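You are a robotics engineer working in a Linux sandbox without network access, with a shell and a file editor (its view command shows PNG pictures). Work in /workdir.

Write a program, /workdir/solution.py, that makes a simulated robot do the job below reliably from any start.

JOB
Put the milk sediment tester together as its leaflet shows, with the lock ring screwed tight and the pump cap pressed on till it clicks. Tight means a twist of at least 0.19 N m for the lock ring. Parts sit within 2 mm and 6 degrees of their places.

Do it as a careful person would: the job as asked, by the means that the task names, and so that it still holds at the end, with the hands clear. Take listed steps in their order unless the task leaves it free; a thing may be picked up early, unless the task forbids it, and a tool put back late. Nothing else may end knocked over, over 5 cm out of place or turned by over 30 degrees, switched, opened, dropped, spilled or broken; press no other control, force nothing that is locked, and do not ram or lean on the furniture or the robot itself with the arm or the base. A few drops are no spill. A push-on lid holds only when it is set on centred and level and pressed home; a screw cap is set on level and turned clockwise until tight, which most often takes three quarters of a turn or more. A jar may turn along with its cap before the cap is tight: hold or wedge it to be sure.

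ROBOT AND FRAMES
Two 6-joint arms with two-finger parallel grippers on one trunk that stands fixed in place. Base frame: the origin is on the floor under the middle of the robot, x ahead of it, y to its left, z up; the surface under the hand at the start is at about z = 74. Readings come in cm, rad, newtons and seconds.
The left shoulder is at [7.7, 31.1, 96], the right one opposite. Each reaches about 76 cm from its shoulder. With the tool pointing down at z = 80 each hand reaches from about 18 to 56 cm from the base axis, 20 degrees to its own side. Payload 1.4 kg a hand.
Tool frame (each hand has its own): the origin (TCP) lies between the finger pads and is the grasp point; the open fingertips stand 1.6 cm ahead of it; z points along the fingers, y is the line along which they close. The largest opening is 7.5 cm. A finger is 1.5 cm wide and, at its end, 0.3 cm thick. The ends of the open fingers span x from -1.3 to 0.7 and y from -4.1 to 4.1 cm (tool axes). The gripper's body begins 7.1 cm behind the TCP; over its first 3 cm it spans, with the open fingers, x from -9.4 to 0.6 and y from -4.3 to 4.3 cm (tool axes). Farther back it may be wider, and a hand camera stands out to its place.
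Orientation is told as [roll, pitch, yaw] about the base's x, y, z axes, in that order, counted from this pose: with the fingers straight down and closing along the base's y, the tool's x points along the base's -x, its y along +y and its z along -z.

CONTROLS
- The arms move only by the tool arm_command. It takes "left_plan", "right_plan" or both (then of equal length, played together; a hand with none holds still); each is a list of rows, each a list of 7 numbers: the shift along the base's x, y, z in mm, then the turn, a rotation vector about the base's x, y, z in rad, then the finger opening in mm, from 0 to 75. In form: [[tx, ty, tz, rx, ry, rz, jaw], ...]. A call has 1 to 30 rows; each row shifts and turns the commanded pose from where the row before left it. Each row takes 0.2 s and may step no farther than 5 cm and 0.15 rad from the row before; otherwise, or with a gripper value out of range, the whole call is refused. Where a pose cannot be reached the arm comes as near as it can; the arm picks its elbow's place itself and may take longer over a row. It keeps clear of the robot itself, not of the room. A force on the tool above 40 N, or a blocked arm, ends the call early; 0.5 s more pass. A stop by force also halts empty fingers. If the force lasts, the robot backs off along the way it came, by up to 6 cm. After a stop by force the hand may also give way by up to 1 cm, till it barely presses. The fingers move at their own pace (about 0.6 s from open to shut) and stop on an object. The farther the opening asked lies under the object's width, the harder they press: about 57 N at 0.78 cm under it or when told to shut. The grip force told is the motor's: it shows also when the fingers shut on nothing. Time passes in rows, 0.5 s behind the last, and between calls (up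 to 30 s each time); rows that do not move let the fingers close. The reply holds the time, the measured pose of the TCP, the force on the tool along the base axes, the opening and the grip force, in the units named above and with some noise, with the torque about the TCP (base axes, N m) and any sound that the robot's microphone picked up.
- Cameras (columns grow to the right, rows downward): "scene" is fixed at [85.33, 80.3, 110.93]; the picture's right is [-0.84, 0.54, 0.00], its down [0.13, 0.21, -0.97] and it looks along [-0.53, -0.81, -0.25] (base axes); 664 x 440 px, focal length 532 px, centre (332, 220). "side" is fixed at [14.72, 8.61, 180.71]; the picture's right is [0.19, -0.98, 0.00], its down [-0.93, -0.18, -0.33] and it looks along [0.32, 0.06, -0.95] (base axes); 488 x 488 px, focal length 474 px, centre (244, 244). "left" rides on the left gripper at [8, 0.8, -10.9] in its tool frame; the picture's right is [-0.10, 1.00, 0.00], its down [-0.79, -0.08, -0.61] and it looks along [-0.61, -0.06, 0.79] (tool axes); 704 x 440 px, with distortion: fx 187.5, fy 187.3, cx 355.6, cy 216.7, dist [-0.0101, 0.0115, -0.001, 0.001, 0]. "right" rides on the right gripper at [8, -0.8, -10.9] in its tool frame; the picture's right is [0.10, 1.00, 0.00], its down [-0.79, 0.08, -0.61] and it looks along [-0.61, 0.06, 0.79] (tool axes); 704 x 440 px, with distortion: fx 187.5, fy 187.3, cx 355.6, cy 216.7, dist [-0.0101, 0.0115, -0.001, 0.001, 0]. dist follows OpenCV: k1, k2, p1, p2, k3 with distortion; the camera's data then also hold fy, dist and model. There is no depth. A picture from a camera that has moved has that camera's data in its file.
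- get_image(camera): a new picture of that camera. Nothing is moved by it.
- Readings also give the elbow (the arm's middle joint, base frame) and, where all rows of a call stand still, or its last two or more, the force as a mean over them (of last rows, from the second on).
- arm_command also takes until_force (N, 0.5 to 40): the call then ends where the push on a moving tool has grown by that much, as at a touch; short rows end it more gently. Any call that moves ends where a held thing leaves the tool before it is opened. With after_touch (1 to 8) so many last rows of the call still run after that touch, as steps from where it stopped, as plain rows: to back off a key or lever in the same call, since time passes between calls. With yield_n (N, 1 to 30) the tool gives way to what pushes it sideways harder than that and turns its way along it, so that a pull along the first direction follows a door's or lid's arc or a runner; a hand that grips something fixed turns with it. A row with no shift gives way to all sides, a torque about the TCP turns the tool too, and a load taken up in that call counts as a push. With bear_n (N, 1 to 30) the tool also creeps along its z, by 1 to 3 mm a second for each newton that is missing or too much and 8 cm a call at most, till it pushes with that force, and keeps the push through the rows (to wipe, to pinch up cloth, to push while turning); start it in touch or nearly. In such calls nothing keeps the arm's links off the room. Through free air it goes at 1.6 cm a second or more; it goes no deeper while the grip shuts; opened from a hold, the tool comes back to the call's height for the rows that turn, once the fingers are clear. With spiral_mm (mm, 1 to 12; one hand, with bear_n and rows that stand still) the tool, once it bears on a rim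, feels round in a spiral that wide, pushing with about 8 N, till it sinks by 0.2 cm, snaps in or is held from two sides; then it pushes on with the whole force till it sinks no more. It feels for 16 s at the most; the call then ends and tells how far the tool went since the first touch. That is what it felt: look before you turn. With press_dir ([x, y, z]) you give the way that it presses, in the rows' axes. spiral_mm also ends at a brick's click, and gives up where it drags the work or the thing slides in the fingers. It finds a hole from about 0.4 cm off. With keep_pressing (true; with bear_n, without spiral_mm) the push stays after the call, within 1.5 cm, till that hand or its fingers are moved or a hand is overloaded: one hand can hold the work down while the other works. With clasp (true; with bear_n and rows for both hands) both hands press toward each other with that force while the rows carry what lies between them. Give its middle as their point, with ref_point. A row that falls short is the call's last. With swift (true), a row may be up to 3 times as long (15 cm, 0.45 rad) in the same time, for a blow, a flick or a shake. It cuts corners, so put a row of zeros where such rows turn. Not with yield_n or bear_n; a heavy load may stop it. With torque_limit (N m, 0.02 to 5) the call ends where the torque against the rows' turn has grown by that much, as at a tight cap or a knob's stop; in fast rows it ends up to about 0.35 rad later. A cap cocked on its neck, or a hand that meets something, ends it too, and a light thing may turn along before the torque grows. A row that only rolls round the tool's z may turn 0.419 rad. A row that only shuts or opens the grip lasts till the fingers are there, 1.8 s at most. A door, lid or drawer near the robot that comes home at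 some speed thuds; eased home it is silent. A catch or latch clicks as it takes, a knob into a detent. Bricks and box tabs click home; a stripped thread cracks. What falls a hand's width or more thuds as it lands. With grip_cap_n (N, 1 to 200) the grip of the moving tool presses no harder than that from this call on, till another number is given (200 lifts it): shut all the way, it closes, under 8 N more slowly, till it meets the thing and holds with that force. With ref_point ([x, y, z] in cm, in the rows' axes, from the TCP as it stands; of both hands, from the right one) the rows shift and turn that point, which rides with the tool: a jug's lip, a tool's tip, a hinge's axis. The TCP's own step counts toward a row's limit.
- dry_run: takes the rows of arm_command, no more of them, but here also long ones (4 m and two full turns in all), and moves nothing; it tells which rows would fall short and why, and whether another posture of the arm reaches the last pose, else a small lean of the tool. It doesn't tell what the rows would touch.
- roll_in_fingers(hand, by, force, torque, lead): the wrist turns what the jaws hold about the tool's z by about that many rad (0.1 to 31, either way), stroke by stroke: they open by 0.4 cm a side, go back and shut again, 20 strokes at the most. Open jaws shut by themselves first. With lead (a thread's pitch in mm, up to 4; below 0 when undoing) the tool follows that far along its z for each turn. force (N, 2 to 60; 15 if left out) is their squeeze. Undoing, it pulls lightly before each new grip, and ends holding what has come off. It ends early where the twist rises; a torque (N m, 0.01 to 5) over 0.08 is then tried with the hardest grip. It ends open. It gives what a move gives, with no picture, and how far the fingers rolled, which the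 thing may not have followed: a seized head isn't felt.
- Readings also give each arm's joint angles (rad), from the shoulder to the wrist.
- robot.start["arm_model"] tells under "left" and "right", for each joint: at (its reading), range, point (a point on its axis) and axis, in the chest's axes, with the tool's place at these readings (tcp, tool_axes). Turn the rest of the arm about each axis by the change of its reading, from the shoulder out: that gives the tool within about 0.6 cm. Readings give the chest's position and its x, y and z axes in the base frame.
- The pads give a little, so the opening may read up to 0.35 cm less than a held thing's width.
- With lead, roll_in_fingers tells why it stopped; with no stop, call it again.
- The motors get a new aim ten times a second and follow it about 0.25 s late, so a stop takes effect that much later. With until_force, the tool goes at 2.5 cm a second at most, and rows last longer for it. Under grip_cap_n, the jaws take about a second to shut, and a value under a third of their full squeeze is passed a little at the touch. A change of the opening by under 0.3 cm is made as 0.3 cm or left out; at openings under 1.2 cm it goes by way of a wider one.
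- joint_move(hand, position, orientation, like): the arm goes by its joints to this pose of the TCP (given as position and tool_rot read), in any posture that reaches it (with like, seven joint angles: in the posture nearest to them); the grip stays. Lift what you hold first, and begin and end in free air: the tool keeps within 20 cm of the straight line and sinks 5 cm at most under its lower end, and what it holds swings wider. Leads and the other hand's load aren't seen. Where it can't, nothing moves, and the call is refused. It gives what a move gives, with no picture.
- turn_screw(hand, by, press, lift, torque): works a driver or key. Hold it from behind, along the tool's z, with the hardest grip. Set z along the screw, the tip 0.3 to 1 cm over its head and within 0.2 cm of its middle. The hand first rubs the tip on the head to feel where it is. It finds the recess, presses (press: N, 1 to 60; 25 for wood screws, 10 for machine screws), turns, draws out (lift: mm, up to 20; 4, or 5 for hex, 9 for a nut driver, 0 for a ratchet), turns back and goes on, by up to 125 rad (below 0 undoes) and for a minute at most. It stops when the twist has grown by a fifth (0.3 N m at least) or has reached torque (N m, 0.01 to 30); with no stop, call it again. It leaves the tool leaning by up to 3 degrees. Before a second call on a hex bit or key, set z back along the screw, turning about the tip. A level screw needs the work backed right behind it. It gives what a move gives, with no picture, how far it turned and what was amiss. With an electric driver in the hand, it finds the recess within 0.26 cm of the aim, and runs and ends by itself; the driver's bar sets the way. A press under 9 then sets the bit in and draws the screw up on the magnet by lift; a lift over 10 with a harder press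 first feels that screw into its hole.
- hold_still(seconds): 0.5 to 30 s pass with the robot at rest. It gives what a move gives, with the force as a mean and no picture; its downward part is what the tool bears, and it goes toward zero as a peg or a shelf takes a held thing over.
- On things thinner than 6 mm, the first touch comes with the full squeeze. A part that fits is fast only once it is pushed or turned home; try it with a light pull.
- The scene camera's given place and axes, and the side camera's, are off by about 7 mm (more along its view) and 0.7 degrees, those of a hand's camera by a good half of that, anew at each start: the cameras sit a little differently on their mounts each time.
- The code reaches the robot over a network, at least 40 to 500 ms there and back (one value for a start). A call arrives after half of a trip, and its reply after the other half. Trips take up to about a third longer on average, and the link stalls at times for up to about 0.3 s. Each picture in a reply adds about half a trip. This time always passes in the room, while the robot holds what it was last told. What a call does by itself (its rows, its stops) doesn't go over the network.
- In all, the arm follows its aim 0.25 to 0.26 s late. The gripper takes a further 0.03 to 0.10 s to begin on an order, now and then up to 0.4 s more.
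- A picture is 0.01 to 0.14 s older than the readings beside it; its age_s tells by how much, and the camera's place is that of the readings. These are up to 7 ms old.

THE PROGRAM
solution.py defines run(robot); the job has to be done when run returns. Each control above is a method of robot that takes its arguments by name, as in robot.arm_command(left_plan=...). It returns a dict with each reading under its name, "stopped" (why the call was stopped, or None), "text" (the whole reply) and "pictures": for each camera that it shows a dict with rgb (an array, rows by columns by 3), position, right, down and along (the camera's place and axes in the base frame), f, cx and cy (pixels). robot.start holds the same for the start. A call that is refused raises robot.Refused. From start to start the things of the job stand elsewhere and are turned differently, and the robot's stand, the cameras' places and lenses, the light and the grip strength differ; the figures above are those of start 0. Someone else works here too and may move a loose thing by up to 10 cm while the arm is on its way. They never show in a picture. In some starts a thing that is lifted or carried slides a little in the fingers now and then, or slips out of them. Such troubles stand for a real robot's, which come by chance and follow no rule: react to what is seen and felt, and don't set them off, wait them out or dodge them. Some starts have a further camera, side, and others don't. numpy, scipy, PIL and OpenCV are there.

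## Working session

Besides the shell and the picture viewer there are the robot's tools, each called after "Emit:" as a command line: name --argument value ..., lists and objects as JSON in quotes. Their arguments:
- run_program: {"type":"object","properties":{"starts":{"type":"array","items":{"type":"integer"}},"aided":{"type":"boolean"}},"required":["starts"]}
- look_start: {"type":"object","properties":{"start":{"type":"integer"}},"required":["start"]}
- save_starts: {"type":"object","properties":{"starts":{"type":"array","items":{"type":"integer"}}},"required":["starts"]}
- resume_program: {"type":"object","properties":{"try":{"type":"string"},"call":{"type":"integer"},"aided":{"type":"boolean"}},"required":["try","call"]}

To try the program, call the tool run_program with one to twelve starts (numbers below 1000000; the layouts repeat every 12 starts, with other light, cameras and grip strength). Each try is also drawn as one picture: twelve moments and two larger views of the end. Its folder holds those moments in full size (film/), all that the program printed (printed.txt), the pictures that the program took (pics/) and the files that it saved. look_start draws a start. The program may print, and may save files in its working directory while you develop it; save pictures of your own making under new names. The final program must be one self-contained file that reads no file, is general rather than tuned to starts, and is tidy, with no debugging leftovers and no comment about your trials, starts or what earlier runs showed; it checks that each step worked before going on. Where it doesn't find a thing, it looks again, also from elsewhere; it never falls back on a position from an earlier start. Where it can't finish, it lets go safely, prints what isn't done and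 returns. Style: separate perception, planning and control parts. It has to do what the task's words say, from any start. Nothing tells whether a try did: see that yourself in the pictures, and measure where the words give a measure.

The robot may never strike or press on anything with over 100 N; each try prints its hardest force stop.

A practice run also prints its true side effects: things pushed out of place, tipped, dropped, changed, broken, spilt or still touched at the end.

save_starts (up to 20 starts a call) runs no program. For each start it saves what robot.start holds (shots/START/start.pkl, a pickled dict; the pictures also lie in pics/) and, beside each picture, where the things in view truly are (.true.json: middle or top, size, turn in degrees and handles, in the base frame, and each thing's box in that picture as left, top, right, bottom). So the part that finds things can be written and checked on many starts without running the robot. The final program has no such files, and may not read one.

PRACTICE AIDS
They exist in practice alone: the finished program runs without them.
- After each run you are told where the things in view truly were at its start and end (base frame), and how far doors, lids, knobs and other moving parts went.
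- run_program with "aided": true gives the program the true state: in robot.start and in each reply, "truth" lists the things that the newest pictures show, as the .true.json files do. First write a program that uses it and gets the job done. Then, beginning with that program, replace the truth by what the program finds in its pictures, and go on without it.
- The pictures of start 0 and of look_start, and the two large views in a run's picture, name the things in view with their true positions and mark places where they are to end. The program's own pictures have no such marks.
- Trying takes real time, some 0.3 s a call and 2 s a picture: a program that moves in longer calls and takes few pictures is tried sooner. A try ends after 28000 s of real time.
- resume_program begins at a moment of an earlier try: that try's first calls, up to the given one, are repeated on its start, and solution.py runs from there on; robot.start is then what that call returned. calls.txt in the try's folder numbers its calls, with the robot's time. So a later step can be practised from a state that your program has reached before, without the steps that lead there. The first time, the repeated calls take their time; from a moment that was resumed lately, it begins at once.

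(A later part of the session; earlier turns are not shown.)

Emit:
run_program --starts '[225,226,227,228,229,230,231,232,233,235,236,237]' --aided true

```text
start 225: the program ran to its end; ended at 1831 s after 950 calls; force stops 1, the hardest at 40 N; side effects: none; picture: runs/046_start225/film.png
truly, at the start (base frame, cm): drain insert middle [36.9, -2.2, 75.1], turned -60.0 degrees; sieve disc middle [49.4, 14.0, 76.7], turned -89.0 degrees; seal ring middle [61.4, -5.9, 74.7], turned 1.0 degrees; filter pad middle [43.1, 14.2, 76.4], turned -96.0 degrees; tester barrel middle [52.6, -10.0, 79.0], turned -137.0 degrees; lock ring middle [42.5, -12.0, 76.2], turned -120.0 degrees; pump cap middle [48.6, -22.4, 76.4], turned -105.0 degrees; test sample middle [39.0, 43.5, 78.0], turned -90.0 degrees; test sample middle [39.0, 51.0, 78.0], turned -90.0 degrees; test sample middle [39.0, 58.5, 78.0], turned -90.0 degrees; test sample middle [46.5, 43.5, 78.0], turned -90.0 degrees; test sample middle [46.5, 51.0, 78.0], turned -90.0 degrees; test sample middle [46.5, 58.5, 78.0], turned -90.0 degrees; test sample middle [54.0, 43.5, 78.0], turned -90.0 degrees; clamp knob middle [46.0, -42.5, 75.1], turned -90.0 degrees; rubber stopper middle [37.8, -50.5, 75.9], turned -90.0 degrees
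truly, at the end (base frame, cm): drain insert middle [52.0, 0.0, 80.9], turned 7.0 degrees; sieve disc middle [51.9, 0.1, 82.2], turned -123.0 degrees; seal ring middle [52.0, 0.1, 82.8], turned 44.0 degrees; filter pad middle [52.0, 0.1, 82.9], turned -106.0 degrees; tester barrel middle [52.0, 0.1, 88.1], turned -152.0 degrees; lock ring middle [52.0, 0.0, 82.3], turned -120.0 degrees; pump cap middle [52.0, 0.1, 96.0], turned -127.0 degrees; test sample middle [39.0, 43.5, 78.0], turned -90.0 degrees; test sample middle [46.5, 43.5, 78.0], turned -90.0 degrees; test sample middle [39.0, 51.0, 78.0], turned -90.0 degrees; rubber stopper middle [37.8, -50.5, 75.9], turned -90.0 degrees; clamp knob middle [46.0, -42.5, 75.1], turned -90.0 degrees; rubber stopper middle [43.0, -50.5, 75.9], turned -90.0 degrees; test sample middle [46.5, 51.0, 78.0], turned -90.0 degrees; rubber stopper middle [37.8, -56.5, 75.9], turned -90.0 degrees; test sample middle [54.0, 43.5, 78.0], turned -90.0 degrees
[120] drain insert: the right arm was stopped: stopped in row 3 (right hand): the force on the tool passed its limit at 40 N (the readings are from after the stop); the commanded pose is now the measured one
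[140] drain insert: it is no longer where it was seen
[167] drain insert: it is no longer where it was seen
[303] sieve disc: it is off centre
[564] lock ring: it is no longer where it was seen
[950] The tester is assembled.
[950] TRUE off drai [0 0 0] siev [-1  1  0] seal [0 1 0] filt [0 1 0] test [0 1 0] lock [0 0 0] pump [ 0  1 -1]
[950] END real 1553s cpu 238s stack 7

start 226: the program ran to its end; ended at 3480 s after 1055 calls; force stops 0; side effects: mag vial tipped; mag vial was pushed out of place; picture: runs/046_start226/film.png
truly, at the start (base frame, cm): drain insert middle [32.7, 7.0, 75.1], turned -17.0 degrees; sieve disc middle [48.3, 13.7, 76.4], turned -85.0 degrees; seal ring middle [42.6, 31.8, 74.7], turned -100.0 degrees; filter pad middle [43.0, 14.0, 76.4], turned -90.0 degrees; tester barrel middle [62.8, 13.9, 79.0], turned 79.0 degrees; lock ring middle [56.3, -24.2, 76.2], turned -19.0 degrees; pump cap middle [39.4, -19.6, 76.4], turned -70.0 degrees; test sample middle [39.0, 43.5, 78.0], turned -90.0 degrees; test sample middle [46.5, 43.5, 78.0], turned -90.0 degrees; test sample middle [39.0, 51.0, 78.0], turned -90.0 degrees; test sample middle [54.0, 43.5, 78.0], turned -90.0 degrees; test sample middle [46.5, 51.0, 78.0], turned -90.0 degrees; test sample middle [39.0, 58.5, 78.0], turned -90.0 degrees; clamp knob middle [46.0, -42.5, 75.1], turned -90.0 degrees; test sample middle [46.5, 58.5, 78.0], turned -90.0 degrees
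truly, at the end (base frame, cm): drain insert middle [51.9, 0.0, 80.9], turned 60.0 degrees; sieve disc middle [51.9, 0.0, 82.2], turned 167.0 degrees; seal ring middle [51.9, 0.1, 82.8], turned -150.0 degrees; filter pad middle [51.9, 0.0, 82.9], turned -138.0 degrees; tester barrel middle [67.8, 9.1, 76.1], turned 101.0 degrees; lock ring middle [56.3, -24.2, 76.2], turned -19.0 degrees; pump cap middle [39.4, -19.6, 76.4], turned -70.0 degrees; test sample middle [46.5, 43.5, 78.0], turned -90.0 degrees; test sample middle [39.0, 51.0, 78.0], turned -90.0 degrees; test sample middle [46.8, 28.8, 75.9], turned -169.0 degrees; rubber stopper middle [37.8, -50.5, 75.9], turned -90.0 degrees; clamp knob middle [46.0, -42.5, 75.1], turned -90.0 degrees; rubber stopper middle [43.0, -50.5, 75.9], turned -90.0 degrees; test sample middle [46.5, 51.0, 78.0], turned -90.0 degrees; rubber stopper middle [37.8, -56.5, 75.9], turned -90.0 degrees; test sample middle [54.0, 43.5, 78.0], turned -90.0 degrees
[78] drain insert: it slipped out of the fingers
[123] drain insert: it is no longer where it was seen
[171] drain insert: it is no longer where it was seen
[472] filter pad: the fingers missed it
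[509] filter pad: the fingers missed it
[592] tester barrel: it slipped out of the fingers
[671] tester barrel: there is no way to take hold of it
[706] tester barrel: it is no longer where it was seen
[743] tester barrel: it is no longer where it was seen
[769] tester barrel: it is no longer where it was seen
[794] tester barrel: it is no longer where it was seen
[819] tester barrel: it is no longer where it was seen
[873] tester barrel: it slipped out of the fingers
[978] tester barrel: there is no way to take hold of it
[1035] tester barrel: it is no longer where it was seen
[1055] Not done: tester barrel, lock ring, pump cap
[1055] TRUE off drai [-1  0  0] siev [-1  0  0] seal [-1  1  0] filt [-1  0  0] test [ 158   91 -120] lock [  43 -242  -61] pump [-126 -196 -197]
[1055] END real 3883s cpu 2338s stack 4

start 227: the program ran to its end; ended at 10435 s after 2279 calls; force stops 0; side effects: none; picture: runs/046_start227/film.png
truly, at the start (base frame, cm): drain insert middle [44.4, -13.7, 75.1], turned -4.0 degrees; sieve disc middle [48.3, 4.4, 76.4], turned -99.0 degrees; seal ring middle [45.6, 16.3, 74.7], turned -143.0 degrees; filter pad middle [43.0, 4.0, 76.4], turned -90.0 degrees; tester barrel middle [32.7, -16.6, 79.0], turned -69.0 degrees; lock ring middle [64.5, 0.3, 76.2], turned -144.0 degrees; pump cap middle [60.5, -15.3, 76.4], turned -94.0 degrees; test sample middle [39.0, 41.0, 78.0], turned -90.0 degrees; test sample middle [39.0, 48.5, 78.0], turned -90.0 degrees; test sample middle [39.0, 33.5, 78.0], turned -90.0 degrees; test sample middle [46.5, 41.0, 78.0], turned -90.0 degrees; test sample middle [46.5, 48.5, 78.0], turned -90.0 degrees; test sample middle [46.5, 33.5, 78.0], turned -90.0 degrees; test sample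 middle [54.0, 48.5, 78.0], turned -90.0 degrees; test sample middle [54.0, 33.5, 78.0], turned -90.0 degrees; test sample middle [61.5, 41.0, 78.0], turned -90.0 degrees
truly, at the end (base frame, cm): drain insert middle [52.0, -9.9, 80.9], turned -36.0 degrees; sieve disc middle [63.3, -4.5, 74.5], turned 82.0 degrees; seal ring middle [52.6, -9.9, 82.8], turned -161.0 degrees; filter pad middle [51.9, -9.8, 81.9], turned -86.0 degrees; tester barrel middle [32.7, -16.6, 79.0], turned -69.0 degrees; lock ring middle [64.5, 0.4, 76.2], turned -144.0 degrees; pump cap middle [60.5, -15.3, 76.4], turned -94.0 degrees; test sample middle [39.0, 33.5, 78.0], turned -90.0 degrees; test sample middle [39.0, 41.0, 78.0], turned -90.0 degrees; test sample middle [46.5, 33.5, 78.0], turned -90.0 degrees; test sample middle [39.0, 48.5, 78.0], turned -90.0 degrees; test sample middle [46.5, 41.0, 78.0], turned -90.0 degrees; test sample middle [46.5, 48.5, 78.0], turned -90.0 degrees; test sample middle [54.0, 33.5, 78.0], turned -90.0 degrees; clamp knob middle [46.0, -52.5, 75.1], turned -90.0 degrees; test sample middle [54.0, 48.5, 78.0], turned -90.0 degrees
[341] filter pad: it is not on the tester
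[483] filter pad: it was not found
[587] filter pad: it was not found
[698] filter pad: it was not found
[808] filter pad: it was not found
[929] filter pad: it was not found
[1044] filter pad: it was not found
[1148] filter pad: it was not found
[1262] filter pad: it was not found
[1371] filter pad: it was not found
[1487] filter pad: it was not found
[1602] filter pad: it was not found
[1722] filter pad: it was not found
[1829] filter pad: it was not found
[1940] filter pad: it was not found
[2061] filter pad: it was not found
[2173] filter pad: it was not found
[2278] filter pad: it was not found
[2279] Not done: filter pad, tester barrel, lock ring, pump cap
[2279] TRUE off drai [0 1 0] siev [113  55 -77] seal [6 1 0] filt [ -1   2 -10] test [-193  -66  -91] lock [125 104 -61] pump [  85  -53 -197]
[2279] END real 7351s cpu 4402s stack 3

start 228: the program ran to its end; ended at 1157 s after 681 calls; force stops 0; side effects: none; picture: runs/046_start228/film.png
truly, at the start (base frame, cm): drain insert middle [59.2, 19.8, 75.1], turned -151.0 degrees; sieve disc middle [59.4, 9.6, 76.7], turned -125.0 degrees; seal ring middle [42.6, 3.3, 74.7], turned -149.0 degrees; filter pad middle [55.0, 14.6, 76.4], turned -140.0 degrees; tester barrel middle [34.6, -6.0, 79.0], turned -52.0 degrees; lock ring middle [38.8, -29.3, 76.2], turned -174.0 degrees; pump cap middle [50.0, -15.2, 76.4], turned -169.0 degrees; clamp knob middle [16.6, -27.2, 75.1], turned -135.0 degrees; stand cover middle [20.9, -43.5, 75.5], turned -135.0 degrees
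truly, at the end (base frame, cm): drain insert middle [50.9, -1.4, 80.9], turned 166.0 degrees; sieve disc middle [51.0, -1.5, 82.2], turned -152.0 degrees; seal ring middle [50.9, -1.5, 82.8], turned -164.0 degrees; filter pad middle [50.9, -1.5, 82.9], turned -177.0 degrees; tester barrel middle [50.8, -1.4, 88.1], turned -45.0 degrees; lock ring middle [50.9, -1.4, 82.3], turned -159.0 degrees; pump cap middle [50.8, -1.4, 96.0], turned -127.0 degrees; clamp knob middle [16.6, -27.2, 75.1], turned -135.0 degrees; stand cover middle [20.9, -43.5, 75.5], turned -135.0 degrees; leaflet middle [33.1, -61.4, 87.3], turned -135.0 degrees
[681] The tester is assembled.
[681] TRUE off drai [2 1 0] siev [3 0 0] seal [2 0 0] filt [2 0 0] test [1 1 0] lock [2 1 0] pump [ 1  1 -1]
[681] END real 1130s cpu 148s stack 7

start 229: the program ran to its end; ended at 1267 s after 812 calls; force stops 0; side effects: none; picture: runs/046_start229/film.png
truly, at the start (base frame, cm): drain insert middle [59.1, -1.9, 75.1], turned -39.0 degrees; sieve disc middle [47.6, 3.7, 76.1], turned -89.0 degrees; seal ring middle [52.9, 21.4, 74.7], turned 105.0 degrees; filter pad middle [43.5, 3.3, 76.4], turned -90.0 degrees; tester barrel middle [49.5, -38.9, 79.0], turned -114.0 degrees; lock ring middle [38.6, -16.5, 76.2], turned 27.0 degrees; pump cap middle [51.9, -27.7, 76.4], turned -38.0 degrees; test sample middle [39.0, 41.0, 78.0], turned -90.0 degrees; test sample middle [39.0, 48.5, 78.0], turned -90.0 degrees; test sample middle [39.0, 33.5, 78.0], turned -90.0 degrees; test sample middle [46.5, 41.0, 78.0], turned -90.0 degrees; test sample middle [46.5, 48.5, 78.0], turned -90.0 degrees; test sample middle [46.5, 33.5, 78.0], turned -90.0 degrees; rubber stopper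 middle [37.8, -66.5, 75.9], turned -90.0 degrees; rubber stopper middle [43.0, -60.5, 75.9], turned -90.0 degrees; test sample middle [54.0, 48.5, 78.0], turned -90.0 degrees
truly, at the end (base frame, cm): drain insert middle [51.9, -10.0, 80.9], turned -44.0 degrees; sieve disc middle [51.9, -10.0, 82.2], turned -89.0 degrees; seal ring middle [51.9, -10.0, 82.8], turned 55.0 degrees; filter pad middle [51.8, -10.1, 82.9], turned -78.0 degrees; tester barrel middle [51.9, -9.9, 88.1], turned -69.0 degrees; lock ring middle [52.0, -10.0, 82.3], turned 16.0 degrees; pump cap middle [51.9, -9.9, 96.0], turned -127.0 degrees; test sample middle [39.0, 33.5, 78.0], turned -90.0 degrees; test sample middle [39.0, 41.0, 78.0], turned -90.0 degrees; test sample middle [46.5, 33.5, 78.0], turned -90.0 degrees; test sample middle [39.0, 48.5, 78.0], turned -90.0 degrees; test sample middle [46.5, 41.0, 78.0], turned -90.0 degrees; test sample middle [46.5, 48.5, 78.0], turned -90.0 degrees; test sample middle [54.0, 33.5, 78.0], turned -90.0 degrees; clamp knob middle [46.0, -52.5, 75.1], turned -90.0 degrees; test sample middle [54.0, 48.5, 78.0], turned -90.0 degrees
[69] drain insert: it slipped out of the fingers
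[193] sieve disc: it is off centre
[812] The tester is assembled.
[812] TRUE off drai [-1  0  0] siev [-1  0  0] seal [-1  0  0] filt [-2 -1  0] test [-1  1  0] lock [0 0 0] pump [-1  1 -1]
[812] END real 1218s cpu 164s stack 7

start 230: the program ran to its end; ended at 1168 s after 675 calls; force stops 0; side effects: none; picture: runs/046_start230/film.png
truly, at the start (base frame, cm): drain insert middle [39.5, 20.2, 75.1], turned 50.0 degrees; sieve disc middle [51.7, 9.2, 76.4], turned -86.0 degrees; seal ring middle [58.5, -15.0, 74.7], turned 59.0 degrees; filter pad middle [43.0, 9.0, 76.4], turned -90.0 degrees; tester barrel middle [40.0, -34.9, 79.0], turned -14.0 degrees; lock ring middle [49.2, -28.5, 76.2], turned -124.0 degrees; pump cap middle [42.0, -12.7, 76.4], turned -128.0 degrees; test sample middle [39.0, 38.5, 78.0], turned -90.0 degrees; test sample middle [39.0, 46.0, 78.0], turned -90.0 degrees; test sample middle [39.0, 53.5, 78.0], turned -90.0 degrees; test sample middle [46.5, 38.5, 78.0], turned -90.0 degrees; test sample middle [46.5, 46.0, 78.0], turned -90.0 degrees; rubber stopper middle [37.8, -55.5, 75.9], turned -90.0 degrees; test sample middle [46.5, 53.5, 78.0], turned -90.0 degrees; rubber stopper middle [37.8, -61.5, 75.9], turned -90.0 degrees; rubber stopper middle [43.0, -55.5, 75.9], turned -90.0 degrees
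truly, at the end (base frame, cm): drain insert middle [52.0, -5.0, 80.9], turned 14.0 degrees; sieve disc middle [52.0, -5.0, 82.2], turned -131.0 degrees; seal ring middle [52.1, -4.9, 82.8], turned 119.0 degrees; filter pad middle [52.1, -4.9, 82.9], turned -101.0 degrees; tester barrel middle [52.0, -4.9, 88.1], turned 36.0 degrees; lock ring middle [52.0, -5.0, 82.3], turned -90.0 degrees; pump cap middle [52.0, -4.9, 96.0], turned 155.0 degrees; test sample middle [39.0, 38.5, 78.0], turned -90.0 degrees; test sample middle [39.0, 46.0, 78.0], turned -90.0 degrees; test sample middle [46.5, 38.5, 78.0], turned -90.0 degrees; test sample middle [46.5, 46.0, 78.0], turned -90.0 degrees; test sample middle [39.0, 53.5, 78.0], turned -90.0 degrees; clamp knob middle [46.0, -47.5, 75.1], turned -90.0 degrees; test sample middle [54.0, 38.5, 78.0], turned -90.0 degrees; rubber stopper middle [37.8, -55.5, 75.9], turned -90.0 degrees; test sample middle [46.5, 53.5, 78.0], turned -90.0 degrees
[133] sieve disc: the fingers missed it
[675] The tester is assembled.
[675] TRUE off drai [0 0 0] siev [0 0 0] seal [1 1 0] filt [1 1 0] test [0 1 0] lock [0 0 0] pump [ 0  1 -1]
[675] END real 1181s cpu 166s stack 7

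start 231: the program ran to its end; ended at 1235 s after 669 calls; force stops 0; side effects: none; picture: runs/046_start231/film.png
truly, at the start (base frame, cm): drain insert middle [52.8, -18.9, 75.1], turned -74.0 degrees; sieve disc middle [54.4, 8.6, 76.7], turned -86.0 degrees; seal ring middle [55.0, 19.7, 74.7], turned -30.0 degrees; filter pad middle [49.1, 9.1, 76.4], turned -86.0 degrees; tester barrel middle [42.9, -13.5, 79.0], turned -11.0 degrees; lock ring middle [42.9, -33.4, 76.2], turned 9.0 degrees; pump cap middle [62.0, -24.2, 76.4], turned -130.0 degrees; test sample middle [44.0, 46.0, 78.0], turned -90.0 degrees; test sample middle [44.0, 38.5, 78.0], turned -90.0 degrees; test sample middle [44.0, 53.5, 78.0], turned -90.0 degrees; test sample middle [51.5, 46.0, 78.0], turned -90.0 degrees; test sample middle [51.5, 38.5, 78.0], turned -90.0 degrees; test sample middle [51.5, 53.5, 78.0], turned -90.0 degrees; test sample middle [59.0, 38.5, 78.0], turned -90.0 degrees; test sample middle [59.0, 53.5, 78.0], turned -90.0 degrees; clamp knob middle [51.0, -47.5, 75.1], turned -90.0 degrees
truly, at the end (base frame, cm): drain insert middle [57.0, -5.0, 80.9], turned -45.0 degrees; sieve disc middle [57.0, -5.0, 82.2], turned -86.0 degrees; seal ring middle [57.0, -5.0, 82.8], turned -65.0 degrees; filter pad middle [57.0, -5.0, 82.9], turned -74.0 degrees; tester barrel middle [57.0, -5.0, 88.1], turned 10.0 degrees; lock ring middle [57.0, -5.0, 82.3], turned 50.0 degrees; pump cap middle [57.0, -5.0, 96.0], turned -115.0 degrees; test sample middle [44.0, 38.5, 78.0], turned -90.0 degrees; test sample middle [44.0, 46.0, 78.0], turned -90.0 degrees; test sample middle [51.5, 38.5, 78.0], turned -90.0 degrees; test sample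 middle [44.0, 53.5, 78.0], turned -90.0 degrees; test sample middle [51.5, 46.0, 78.0], turned -90.0 degrees; rubber stopper middle [42.8, -55.5, 75.9], turned -90.0 degrees; clamp knob middle [51.0, -47.5, 75.1], turned -90.0 degrees; test sample middle [59.0, 38.5, 78.0], turned -90.0 degrees; test sample middle [51.5, 53.5, 78.0], turned -90.0 degrees
[669] The tester is assembled.
[669] TRUE off drai [0 0 0] siev [0 0 0] seal [0 0 0] filt [0 0 0] test [0 0 0] lock [0 0 0] pump [ 0  0 -1]
[669] END real 1105s cpu 133s stack 7

start 232: the program ran to its end; ended at 1376 s after 858 calls; force stops 0; side effects: none; picture: runs/046_start232/film.png
truly, at the start (base frame, cm): drain insert middle [47.5, 17.7, 75.1], turned 166.0 degrees; sieve disc middle [50.2, 4.2, 76.7], turned -97.0 degrees; seal ring middle [41.1, -5.5, 74.7], turned -24.0 degrees; filter pad middle [43.0, 4.0, 76.4], turned -90.0 degrees; tester barrel middle [43.6, -15.8, 79.0], turned 2.0 degrees; lock ring middle [49.7, -35.6, 76.2], turned -146.0 degrees; pump cap middle [62.6, -6.8, 76.4], turned 170.0 degrees; test sample middle [39.0, 41.0, 78.0], turned -90.0 degrees; test sample middle [39.0, 48.5, 78.0], turned -90.0 degrees; test sample middle [39.0, 33.5, 78.0], turned -90.0 degrees; test sample middle [46.5, 41.0, 78.0], turned -90.0 degrees; test sample middle [46.5, 48.5, 78.0], turned -90.0 degrees; test sample middle [46.5, 33.5, 78.0], turned -90.0 degrees; test sample middle [54.0, 48.5, 78.0], turned -90.0 degrees; test sample middle [54.0, 33.5, 78.0], turned -90.0 degrees; test sample middle [61.5, 41.0, 78.0], turned -90.0 degrees
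truly, at the end (base frame, cm): drain insert middle [51.9, -10.0, 80.9], turned 133.0 degrees; sieve disc middle [51.9, -10.0, 82.2], turned -111.0 degrees; seal ring middle [51.9, -10.0, 82.8], turned -25.0 degrees; filter pad middle [51.9, -10.0, 82.9], turned -100.0 degrees; tester barrel middle [51.9, -10.0, 88.1], turned -3.0 degrees; lock ring middle [52.0, -10.0, 82.3], turned -102.0 degrees; pump cap middle [51.9, -10.0, 96.0], turned -124.0 degrees; test sample middle [39.0, 33.5, 78.0], turned -90.0 degrees; test sample middle [39.0, 41.0, 78.0], turned -90.0 degrees; test sample middle [46.5, 33.5, 78.0], turned -90.0 degrees; test sample middle [39.0, 48.5, 78.0], turned -90.0 degrees; test sample middle [46.5, 41.0, 78.0], turned -90.0 degrees; test sample middle [46.5, 48.5, 78.0], turned -90.0 degrees; test sample middle [54.0, 33.5, 78.0], turned -90.0 degrees; clamp knob middle [46.0, -52.5, 75.1], turned -90.0 degrees; test sample middle [54.0, 48.5, 78.0], turned -90.0 degrees
[711] pump cap: it lies otherwise than it seemed
[726] pump cap: it slipped out of the fingers
[858] The tester is assembled.
[858] TRUE off drai [-1  0  0] siev [-1  0  0] seal [-1  0  0] filt [-1  0  0] test [-1  0  0] lock [0 0 0] pump [-1  0 -1]
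[858] END real 1421s cpu 254s stack 7

start 233: the program ran to its end; ended at 1221 s after 739 calls; force stops 0; side effects: none; picture: runs/046_start233/film.png
truly, at the start (base frame, cm): drain insert middle [61.4, -13.3, 75.1], turned 22.0 degrees; sieve disc middle [50.4, 4.3, 76.7], turned -92.0 degrees; seal ring middle [53.7, 13.7, 74.7], turned 133.0 degrees; filter pad middle [42.8, 4.2, 76.4], turned -89.0 degrees; tester barrel middle [54.9, -35.5, 79.0], turned -140.0 degrees; lock ring middle [39.8, -15.3, 76.2], turned 7.0 degrees; pump cap middle [44.7, -28.2, 76.4], turned 99.0 degrees; test sample middle [39.0, 41.0, 78.0], turned -90.0 degrees; test sample middle [39.0, 33.5, 78.0], turned -90.0 degrees; test sample middle [39.0, 48.5, 78.0], turned -90.0 degrees; test sample middle [46.5, 41.0, 78.0], turned -90.0 degrees; test sample middle [46.5, 33.5, 78.0], turned -90.0 degrees; test sample middle [46.5, 48.5, 78.0], turned -90.0 degrees; test sample middle [54.0, 33.5, 78.0], turned -90.0 degrees; test sample middle [54.0, 48.5, 78.0], turned -90.0 degrees; test sample middle [61.5, 41.0, 78.0], turned -90.0 degrees
truly, at the end (base frame, cm): drain insert middle [52.0, -10.0, 80.9], turned -3.0 degrees; sieve disc middle [52.0, -10.0, 82.2], turned -92.0 degrees; seal ring middle [52.0, -10.0, 82.8], turned 98.0 degrees; filter pad middle [52.0, -10.0, 82.9], turned -89.0 degrees; tester barrel middle [51.9, -10.0, 88.1], turned -95.0 degrees; lock ring middle [52.0, -10.0, 82.3], turned 16.0 degrees; pump cap middle [51.9, -10.0, 96.0], turned -143.0 degrees; test sample middle [39.0, 33.5, 78.0], turned -90.0 degrees; test sample middle [39.0, 41.0, 78.0], turned -90.0 degrees; test sample middle [46.5, 33.5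, 78.0], turned -90.0 degrees; test sample middle [39.0, 48.5, 78.0], turned -90.0 degrees; test sample middle [46.5, 41.0, 78.0], turned -90.0 degrees; test sample middle [46.5, 48.5, 78.0], turned -90.0 degrees; test sample middle [54.0, 33.5, 78.0], turned -90.0 degrees; clamp knob middle [46.0, -52.5, 75.1], turned -90.0 degrees; test sample middle [54.0, 48.5, 78.0], turned -90.0 degrees
[86] drain insert: it is no longer where it was seen
[739] The tester is assembled.
[739] TRUE off drai [0 0 0] siev [0 0 0] seal [0 0 0] filt [0 0 0] test [-1  0  0] lock [0 0 0] pump [-1  0 -1]
[739] END real 1368s cpu 250s stack 7

start 235: the program ran to its end; ended at 582 s after 340 calls; force stops 0; side effects: sed pad is still touched; picture: runs/046_start235/film.png
truly, at the start (base frame, cm): drain insert middle [54.2, 19.1, 75.1], turned -3.0 degrees; sieve disc middle [50.7, 4.2, 76.7], turned -88.0 degrees; seal ring middle [40.9, -7.3, 74.7], turned -163.0 degrees; filter pad middle [43.0, 4.0, 76.4], turned -90.0 degrees; tester barrel middle [36.4, -18.1, 79.0], turned 41.0 degrees; lock ring middle [62.0, -4.0, 76.2], turned 150.0 degrees; pump cap middle [52.3, -30.8, 76.4], turned 1.0 degrees; test sample middle [39.0, 41.0, 78.0], turned -90.0 degrees; test sample middle [39.0, 48.5, 78.0], turned -90.0 degrees; test sample middle [39.0, 33.5, 78.0], turned -90.0 degrees; test sample middle [46.5, 41.0, 78.0], turned -90.0 degrees; test sample middle [46.5, 48.5, 78.0], turned -90.0 degrees; test sample middle [46.5, 33.5, 78.0], turned -90.0 degrees; test sample middle [54.0, 48.5, 78.0], turned -90.0 degrees; test sample middle [54.0, 33.5, 78.0], turned -90.0 degrees; rubber stopper middle [37.8, -66.5, 75.9], turned -90.0 degrees
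truly, at the end (base frame, cm): drain insert middle [52.0, -10.0, 80.9], turned -53.0 degrees; sieve disc middle [52.5, -58.2, 75.7], turned 116.0 degrees; seal ring middle [83.8, -50.3, 76.5], turned -31.0 degrees; filter pad middle [51.7, -9.8, 86.4], turned -129.0 degrees; tester barrel middle [36.4, -18.1, 79.0], turned 41.0 degrees; lock ring middle [62.0, -4.0, 76.2], turned 150.0 degrees; pump cap middle [52.3, -30.8, 76.4], turned 1.0 degrees; leaflet middle [80.3, -15.2, 87.3], turned -82.0 degrees; test sample middle [39.0, 33.5, 78.0], turned -90.0 degrees; test sample middle [54.0, 33.5, 78.0], turned -90.0 degrees; test sample middle [46.5, 33.5, 78.0], turned -90.0 degrees
[269] filter pad: it does not sit properly
[340] filter pad: the seal ring is no longer in its place
Traceback (most recent call last):
  File "solution.py", line 2542, in _run
    try: A.run()
         ~~~~~^^
  File "solution.py", line 2424, in run
    self.assemble()
    ~~~~~~~~~~~~~^^
  File "solution.py", line 2407, in assemble
    self.advance()
    ~~~~~~~~~~~~^^
  File "solution.py", line 2477, in g
    r=f(self,*a,**k)
  File "solution.py", line 2380, in advance
    self.free_hands()
    ~~~~~~~~~~~~~~~^^
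  File "solution.py", line 2372, in free_hands
    self.put_away(hand)
    ~~~~~~~~~~~~~^^^^^^
  File "solution.py", line 2356, in put_away
    hand.glide(hand.pose.shifted(UP * max(3, at_tester * (entry_rise(place, part) - offset[2]))))
                                                          ~~~~~~~~~~^^^^^^^^^^^^^
  File "solution.py", line 1630, in entry_rise
    return place.thing(gate.mate).pose.p[2] + gate.height + 2.5 - place.seat_of(part).p[2]
           ~~~~~~~~~~~^^^^^^^^^^^
  File "solution.py", line 1243, in thing
    return next(thing for thing in self.things if thing.shape is shape)
StopIteration
[340] TRUE off drai [0 0 0] siev [   5 -482  -65] seal [ 318 -403  -63] filt [-3  2 35] test [-156  -81  -91] lock [100  60 -61] pump [   3 -208 -197]
[340] END real 639s cpu 86s stack 2

start 236: the program ran to its end; ended at 1523 s after 823 calls; force stops 0; side effects: none; picture: runs/046_start236/film.png
truly, at the start (base frame, cm): drain insert middle [46.4, 14.6, 75.1], turned -170.0 degrees; sieve disc middle [57.5, 8.6, 76.0], turned -93.0 degrees; seal ring middle [53.9, 15.4, 74.7], turned 147.0 degrees; filter pad middle [48.0, 9.0, 76.4], turned -90.0 degrees; tester barrel middle [47.4, -5.1, 79.0], turned 106.0 degrees; lock ring middle [46.3, -13.9, 76.2], turned -82.0 degrees; pump cap middle [45.8, -31.1, 76.4], turned 130.0 degrees; test sample middle [44.0, 46.0, 78.0], turned -90.0 degrees; test sample middle [44.0, 38.5, 78.0], turned -90.0 degrees; test sample middle [44.0, 53.5, 78.0], turned -90.0 degrees; test sample middle [51.5, 46.0, 78.0], turned -90.0 degrees; test sample middle [51.5, 38.5, 78.0], turned -90.0 degrees; test sample middle [51.5, 53.5, 78.0], turned -90.0 degrees; test sample middle [59.0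, 38.5, 78.0], turned -90.0 degrees; test sample middle [59.0, 53.5, 78.0], turned -90.0 degrees; test sample middle [66.5, 46.0, 78.0], turned -90.0 degrees
truly, at the end (base frame, cm): drain insert middle [57.0, -5.0, 80.9], turned 162.0 degrees; sieve disc middle [57.0, -5.0, 82.2], turned -125.0 degrees; seal ring middle [57.0, -5.0, 82.8], turned 126.0 degrees; filter pad middle [57.0, -5.0, 82.9], turned -90.0 degrees; tester barrel middle [56.9, -5.0, 88.1], turned 115.0 degrees; lock ring middle [57.0, -5.0, 82.3], turned -51.0 degrees; pump cap middle [56.9, -5.0, 96.0], turned -153.0 degrees; test sample middle [44.0, 38.5, 78.0], turned -90.0 degrees; test sample middle [44.0, 46.0, 78.0], turned -90.0 degrees; test sample middle [51.5, 38.5, 78.0], turned -90.0 degrees; test sample middle [44.0, 53.5, 78.0], turned -90.0 degrees; test sample middle [51.5, 46.0, 78.0], turned -90.0 degrees; rubber stopper middle [42.8, -55.5, 75.9], turned -90.0 degrees; clamp knob middle [51.0, -47.5, 75.1], turned -90.0 degrees; test sample middle [51.5, 53.5, 78.0], turned -90.0 degrees; test sample middle [59.0, 38.5, 78.0], turned -90.0 degrees
[476] lock ring: it slipped out of the fingers
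[823] The tester is assembled.
[823] TRUE off drai [0 0 0] siev [0 0 0] seal [0 0 0] filt [0 0 0] test [-1  0  0] lock [0 0 0] pump [-1  0 -1]
[823] END real 1342s cpu 194s stack 7

start 237: the program ran to its end; ended at 1524 s after 895 calls; force stops 0; side effects: none; picture: runs/046_start237/film.png
truly, at the start (base frame, cm): drain insert middle [36.9, -2.2, 75.1], turned -60.0 degrees; sieve disc middle [49.4, 14.1, 76.7], turned -89.0 degrees; seal ring middle [61.4, -5.9, 74.7], turned 1.0 degrees; filter pad middle [43.1, 14.2, 76.4], turned -96.0 degrees; tester barrel middle [52.6, -10.0, 79.0], turned -137.0 degrees; lock ring middle [42.5, -12.0, 76.2], turned -120.0 degrees; pump cap middle [48.6, -22.3, 76.4], turned -105.0 degrees; test sample middle [39.0, 43.5, 78.0], turned -90.0 degrees; test sample middle [39.0, 51.0, 78.0], turned -90.0 degrees; test sample middle [39.0, 58.5, 78.0], turned -90.0 degrees; test sample middle [46.5, 43.5, 78.0], turned -90.0 degrees; test sample middle [46.5, 51.0, 78.0], turned -90.0 degrees; test sample middle [46.5, 58.5, 78.0], turned -90.0 degrees; test sample middle [54.0, 43.5, 78.0], turned -90.0 degrees; test sample middle [54.0, 58.5, 78.0], turned -90.0 degrees; clamp knob middle [46.0, -42.5, 75.1], turned -90.0 degrees
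truly, at the end (base frame, cm): drain insert middle [52.0, 0.1, 80.9], turned -57.0 degrees; sieve disc middle [52.0, 0.1, 82.2], turned -117.0 degrees; seal ring middle [52.1, 0.0, 82.8], turned 44.0 degrees; filter pad middle [52.1, 0.1, 82.9], turned -67.0 degrees; tester barrel middle [52.0, 0.0, 88.1], turned -143.0 degrees; lock ring middle [52.0, 0.0, 82.3], turned -90.0 degrees; pump cap middle [52.0, 0.0, 96.0], turned -132.0 degrees; test sample middle [39.0, 43.5, 78.0], turned -90.0 degrees; test sample middle [46.5, 43.5, 78.0], turned -90.0 degrees; test sample middle [39.0, 51.0, 78.0], turned -90.0 degrees; rubber stopper middle [37.8, -50.5, 75.9], turned -90.0 degrees; clamp knob middle [46.0, -42.5, 75.1], turned -90.0 degrees; rubber stopper middle [43.0, -50.5, 75.9], turned -90.0 degrees; test sample middle [46.5, 51.0, 78.0], turned -90.0 degrees; rubber stopper middle [37.8, -56.5, 75.9], turned -90.0 degrees; test sample middle [54.0, 43.5, 78.0], turned -90.0 degrees
[319] filter pad: the fingers missed it
[367] filter pad: it slipped out of the fingers
[534] lock ring: it slipped out of the fingers
[895] The tester is assembled.
[895] TRUE off drai [0 1 0] siev [0 1 0] seal [1 0 0] filt [1 1 0] test [0 0 0] lock [0 0 0] pump [ 0  0 -1]
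[895] END real 1409s cpu 222s stack 7
```

```bash
cd /workdir; ls; ls src w; wc -l src/*; ls runs | tail -20
```

```text
__pycache__
pics
runs
shots
solution.py
src
start0
w
src:
a_head.py
b_models.py
c_percept.py
d_calib.py
e_find.py
e_state.py
f_plan.py
g_control.py
h_job.py

w:
__pycache__
a.png
b.png
build.sh
cache
dbg.py
dev.py
e1.py
e2.py
ed.py
fallback_044.py
fing.py
fitk.py
geo1.py
geo2.py
hooks.py
kba.py
kin.py
lib.py
mech.py
mont.py
o1
o1.txt
o2
o2.txt
off.py
ortho.py
plot.py
reg.py
right.png
scen.py
scene.png
sfm.py
side.png
t1.py
t10.py
t11.py
t12.py
t13.py
t14.py
t15.py
t16.py
t17.py
t2.py
t20.py
t21.py
t22.py
t23.py
t24.py
t25.py
t26.py
t27.py
t28.py
t29.py
t3.py
t30.py
t31.py
t32.py
t33.py
t34.py
t35.py
t36.py
t37.py
t38.py
t39.py
t4.py
t40.py
t41.py
t42.py
t43.py
t44.py
t45.py
t46.py
t47.py
t48.py
t49.py
t5.py
t50.py
t51.py
t6.py
t60.py
t61.py
t62.py
t63.py
t64.py
t65.py
t66.py
t67.py
t68.py
t69.py
t7.py
t8.py
t9.py
x1.py
x2.py
x_funnel.py
x_pad.py
x_press.py
x_slide.py
x_survey.py
x_tamp.py
x_tip.py
x_twist.py
   154 src/a_head.py
   365 src/b_models.py
   233 src/c_percept.py
   177 src/d_calib.py
   282 src/e_find.py
   217 src/e_state.py
   362 src/f_plan.py
   202 src/g_control.py
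   441 src/h_job.py
  2433 total
045_start206
045_start216
045_start217
045_start219
045_start220
045_start221
045_start223
045_start224
046_start225
046_start226
046_start227
046_start228
046_start229
046_start230
046_start231
046_start232
046_start233
046_start235
046_start236
046_start237
```

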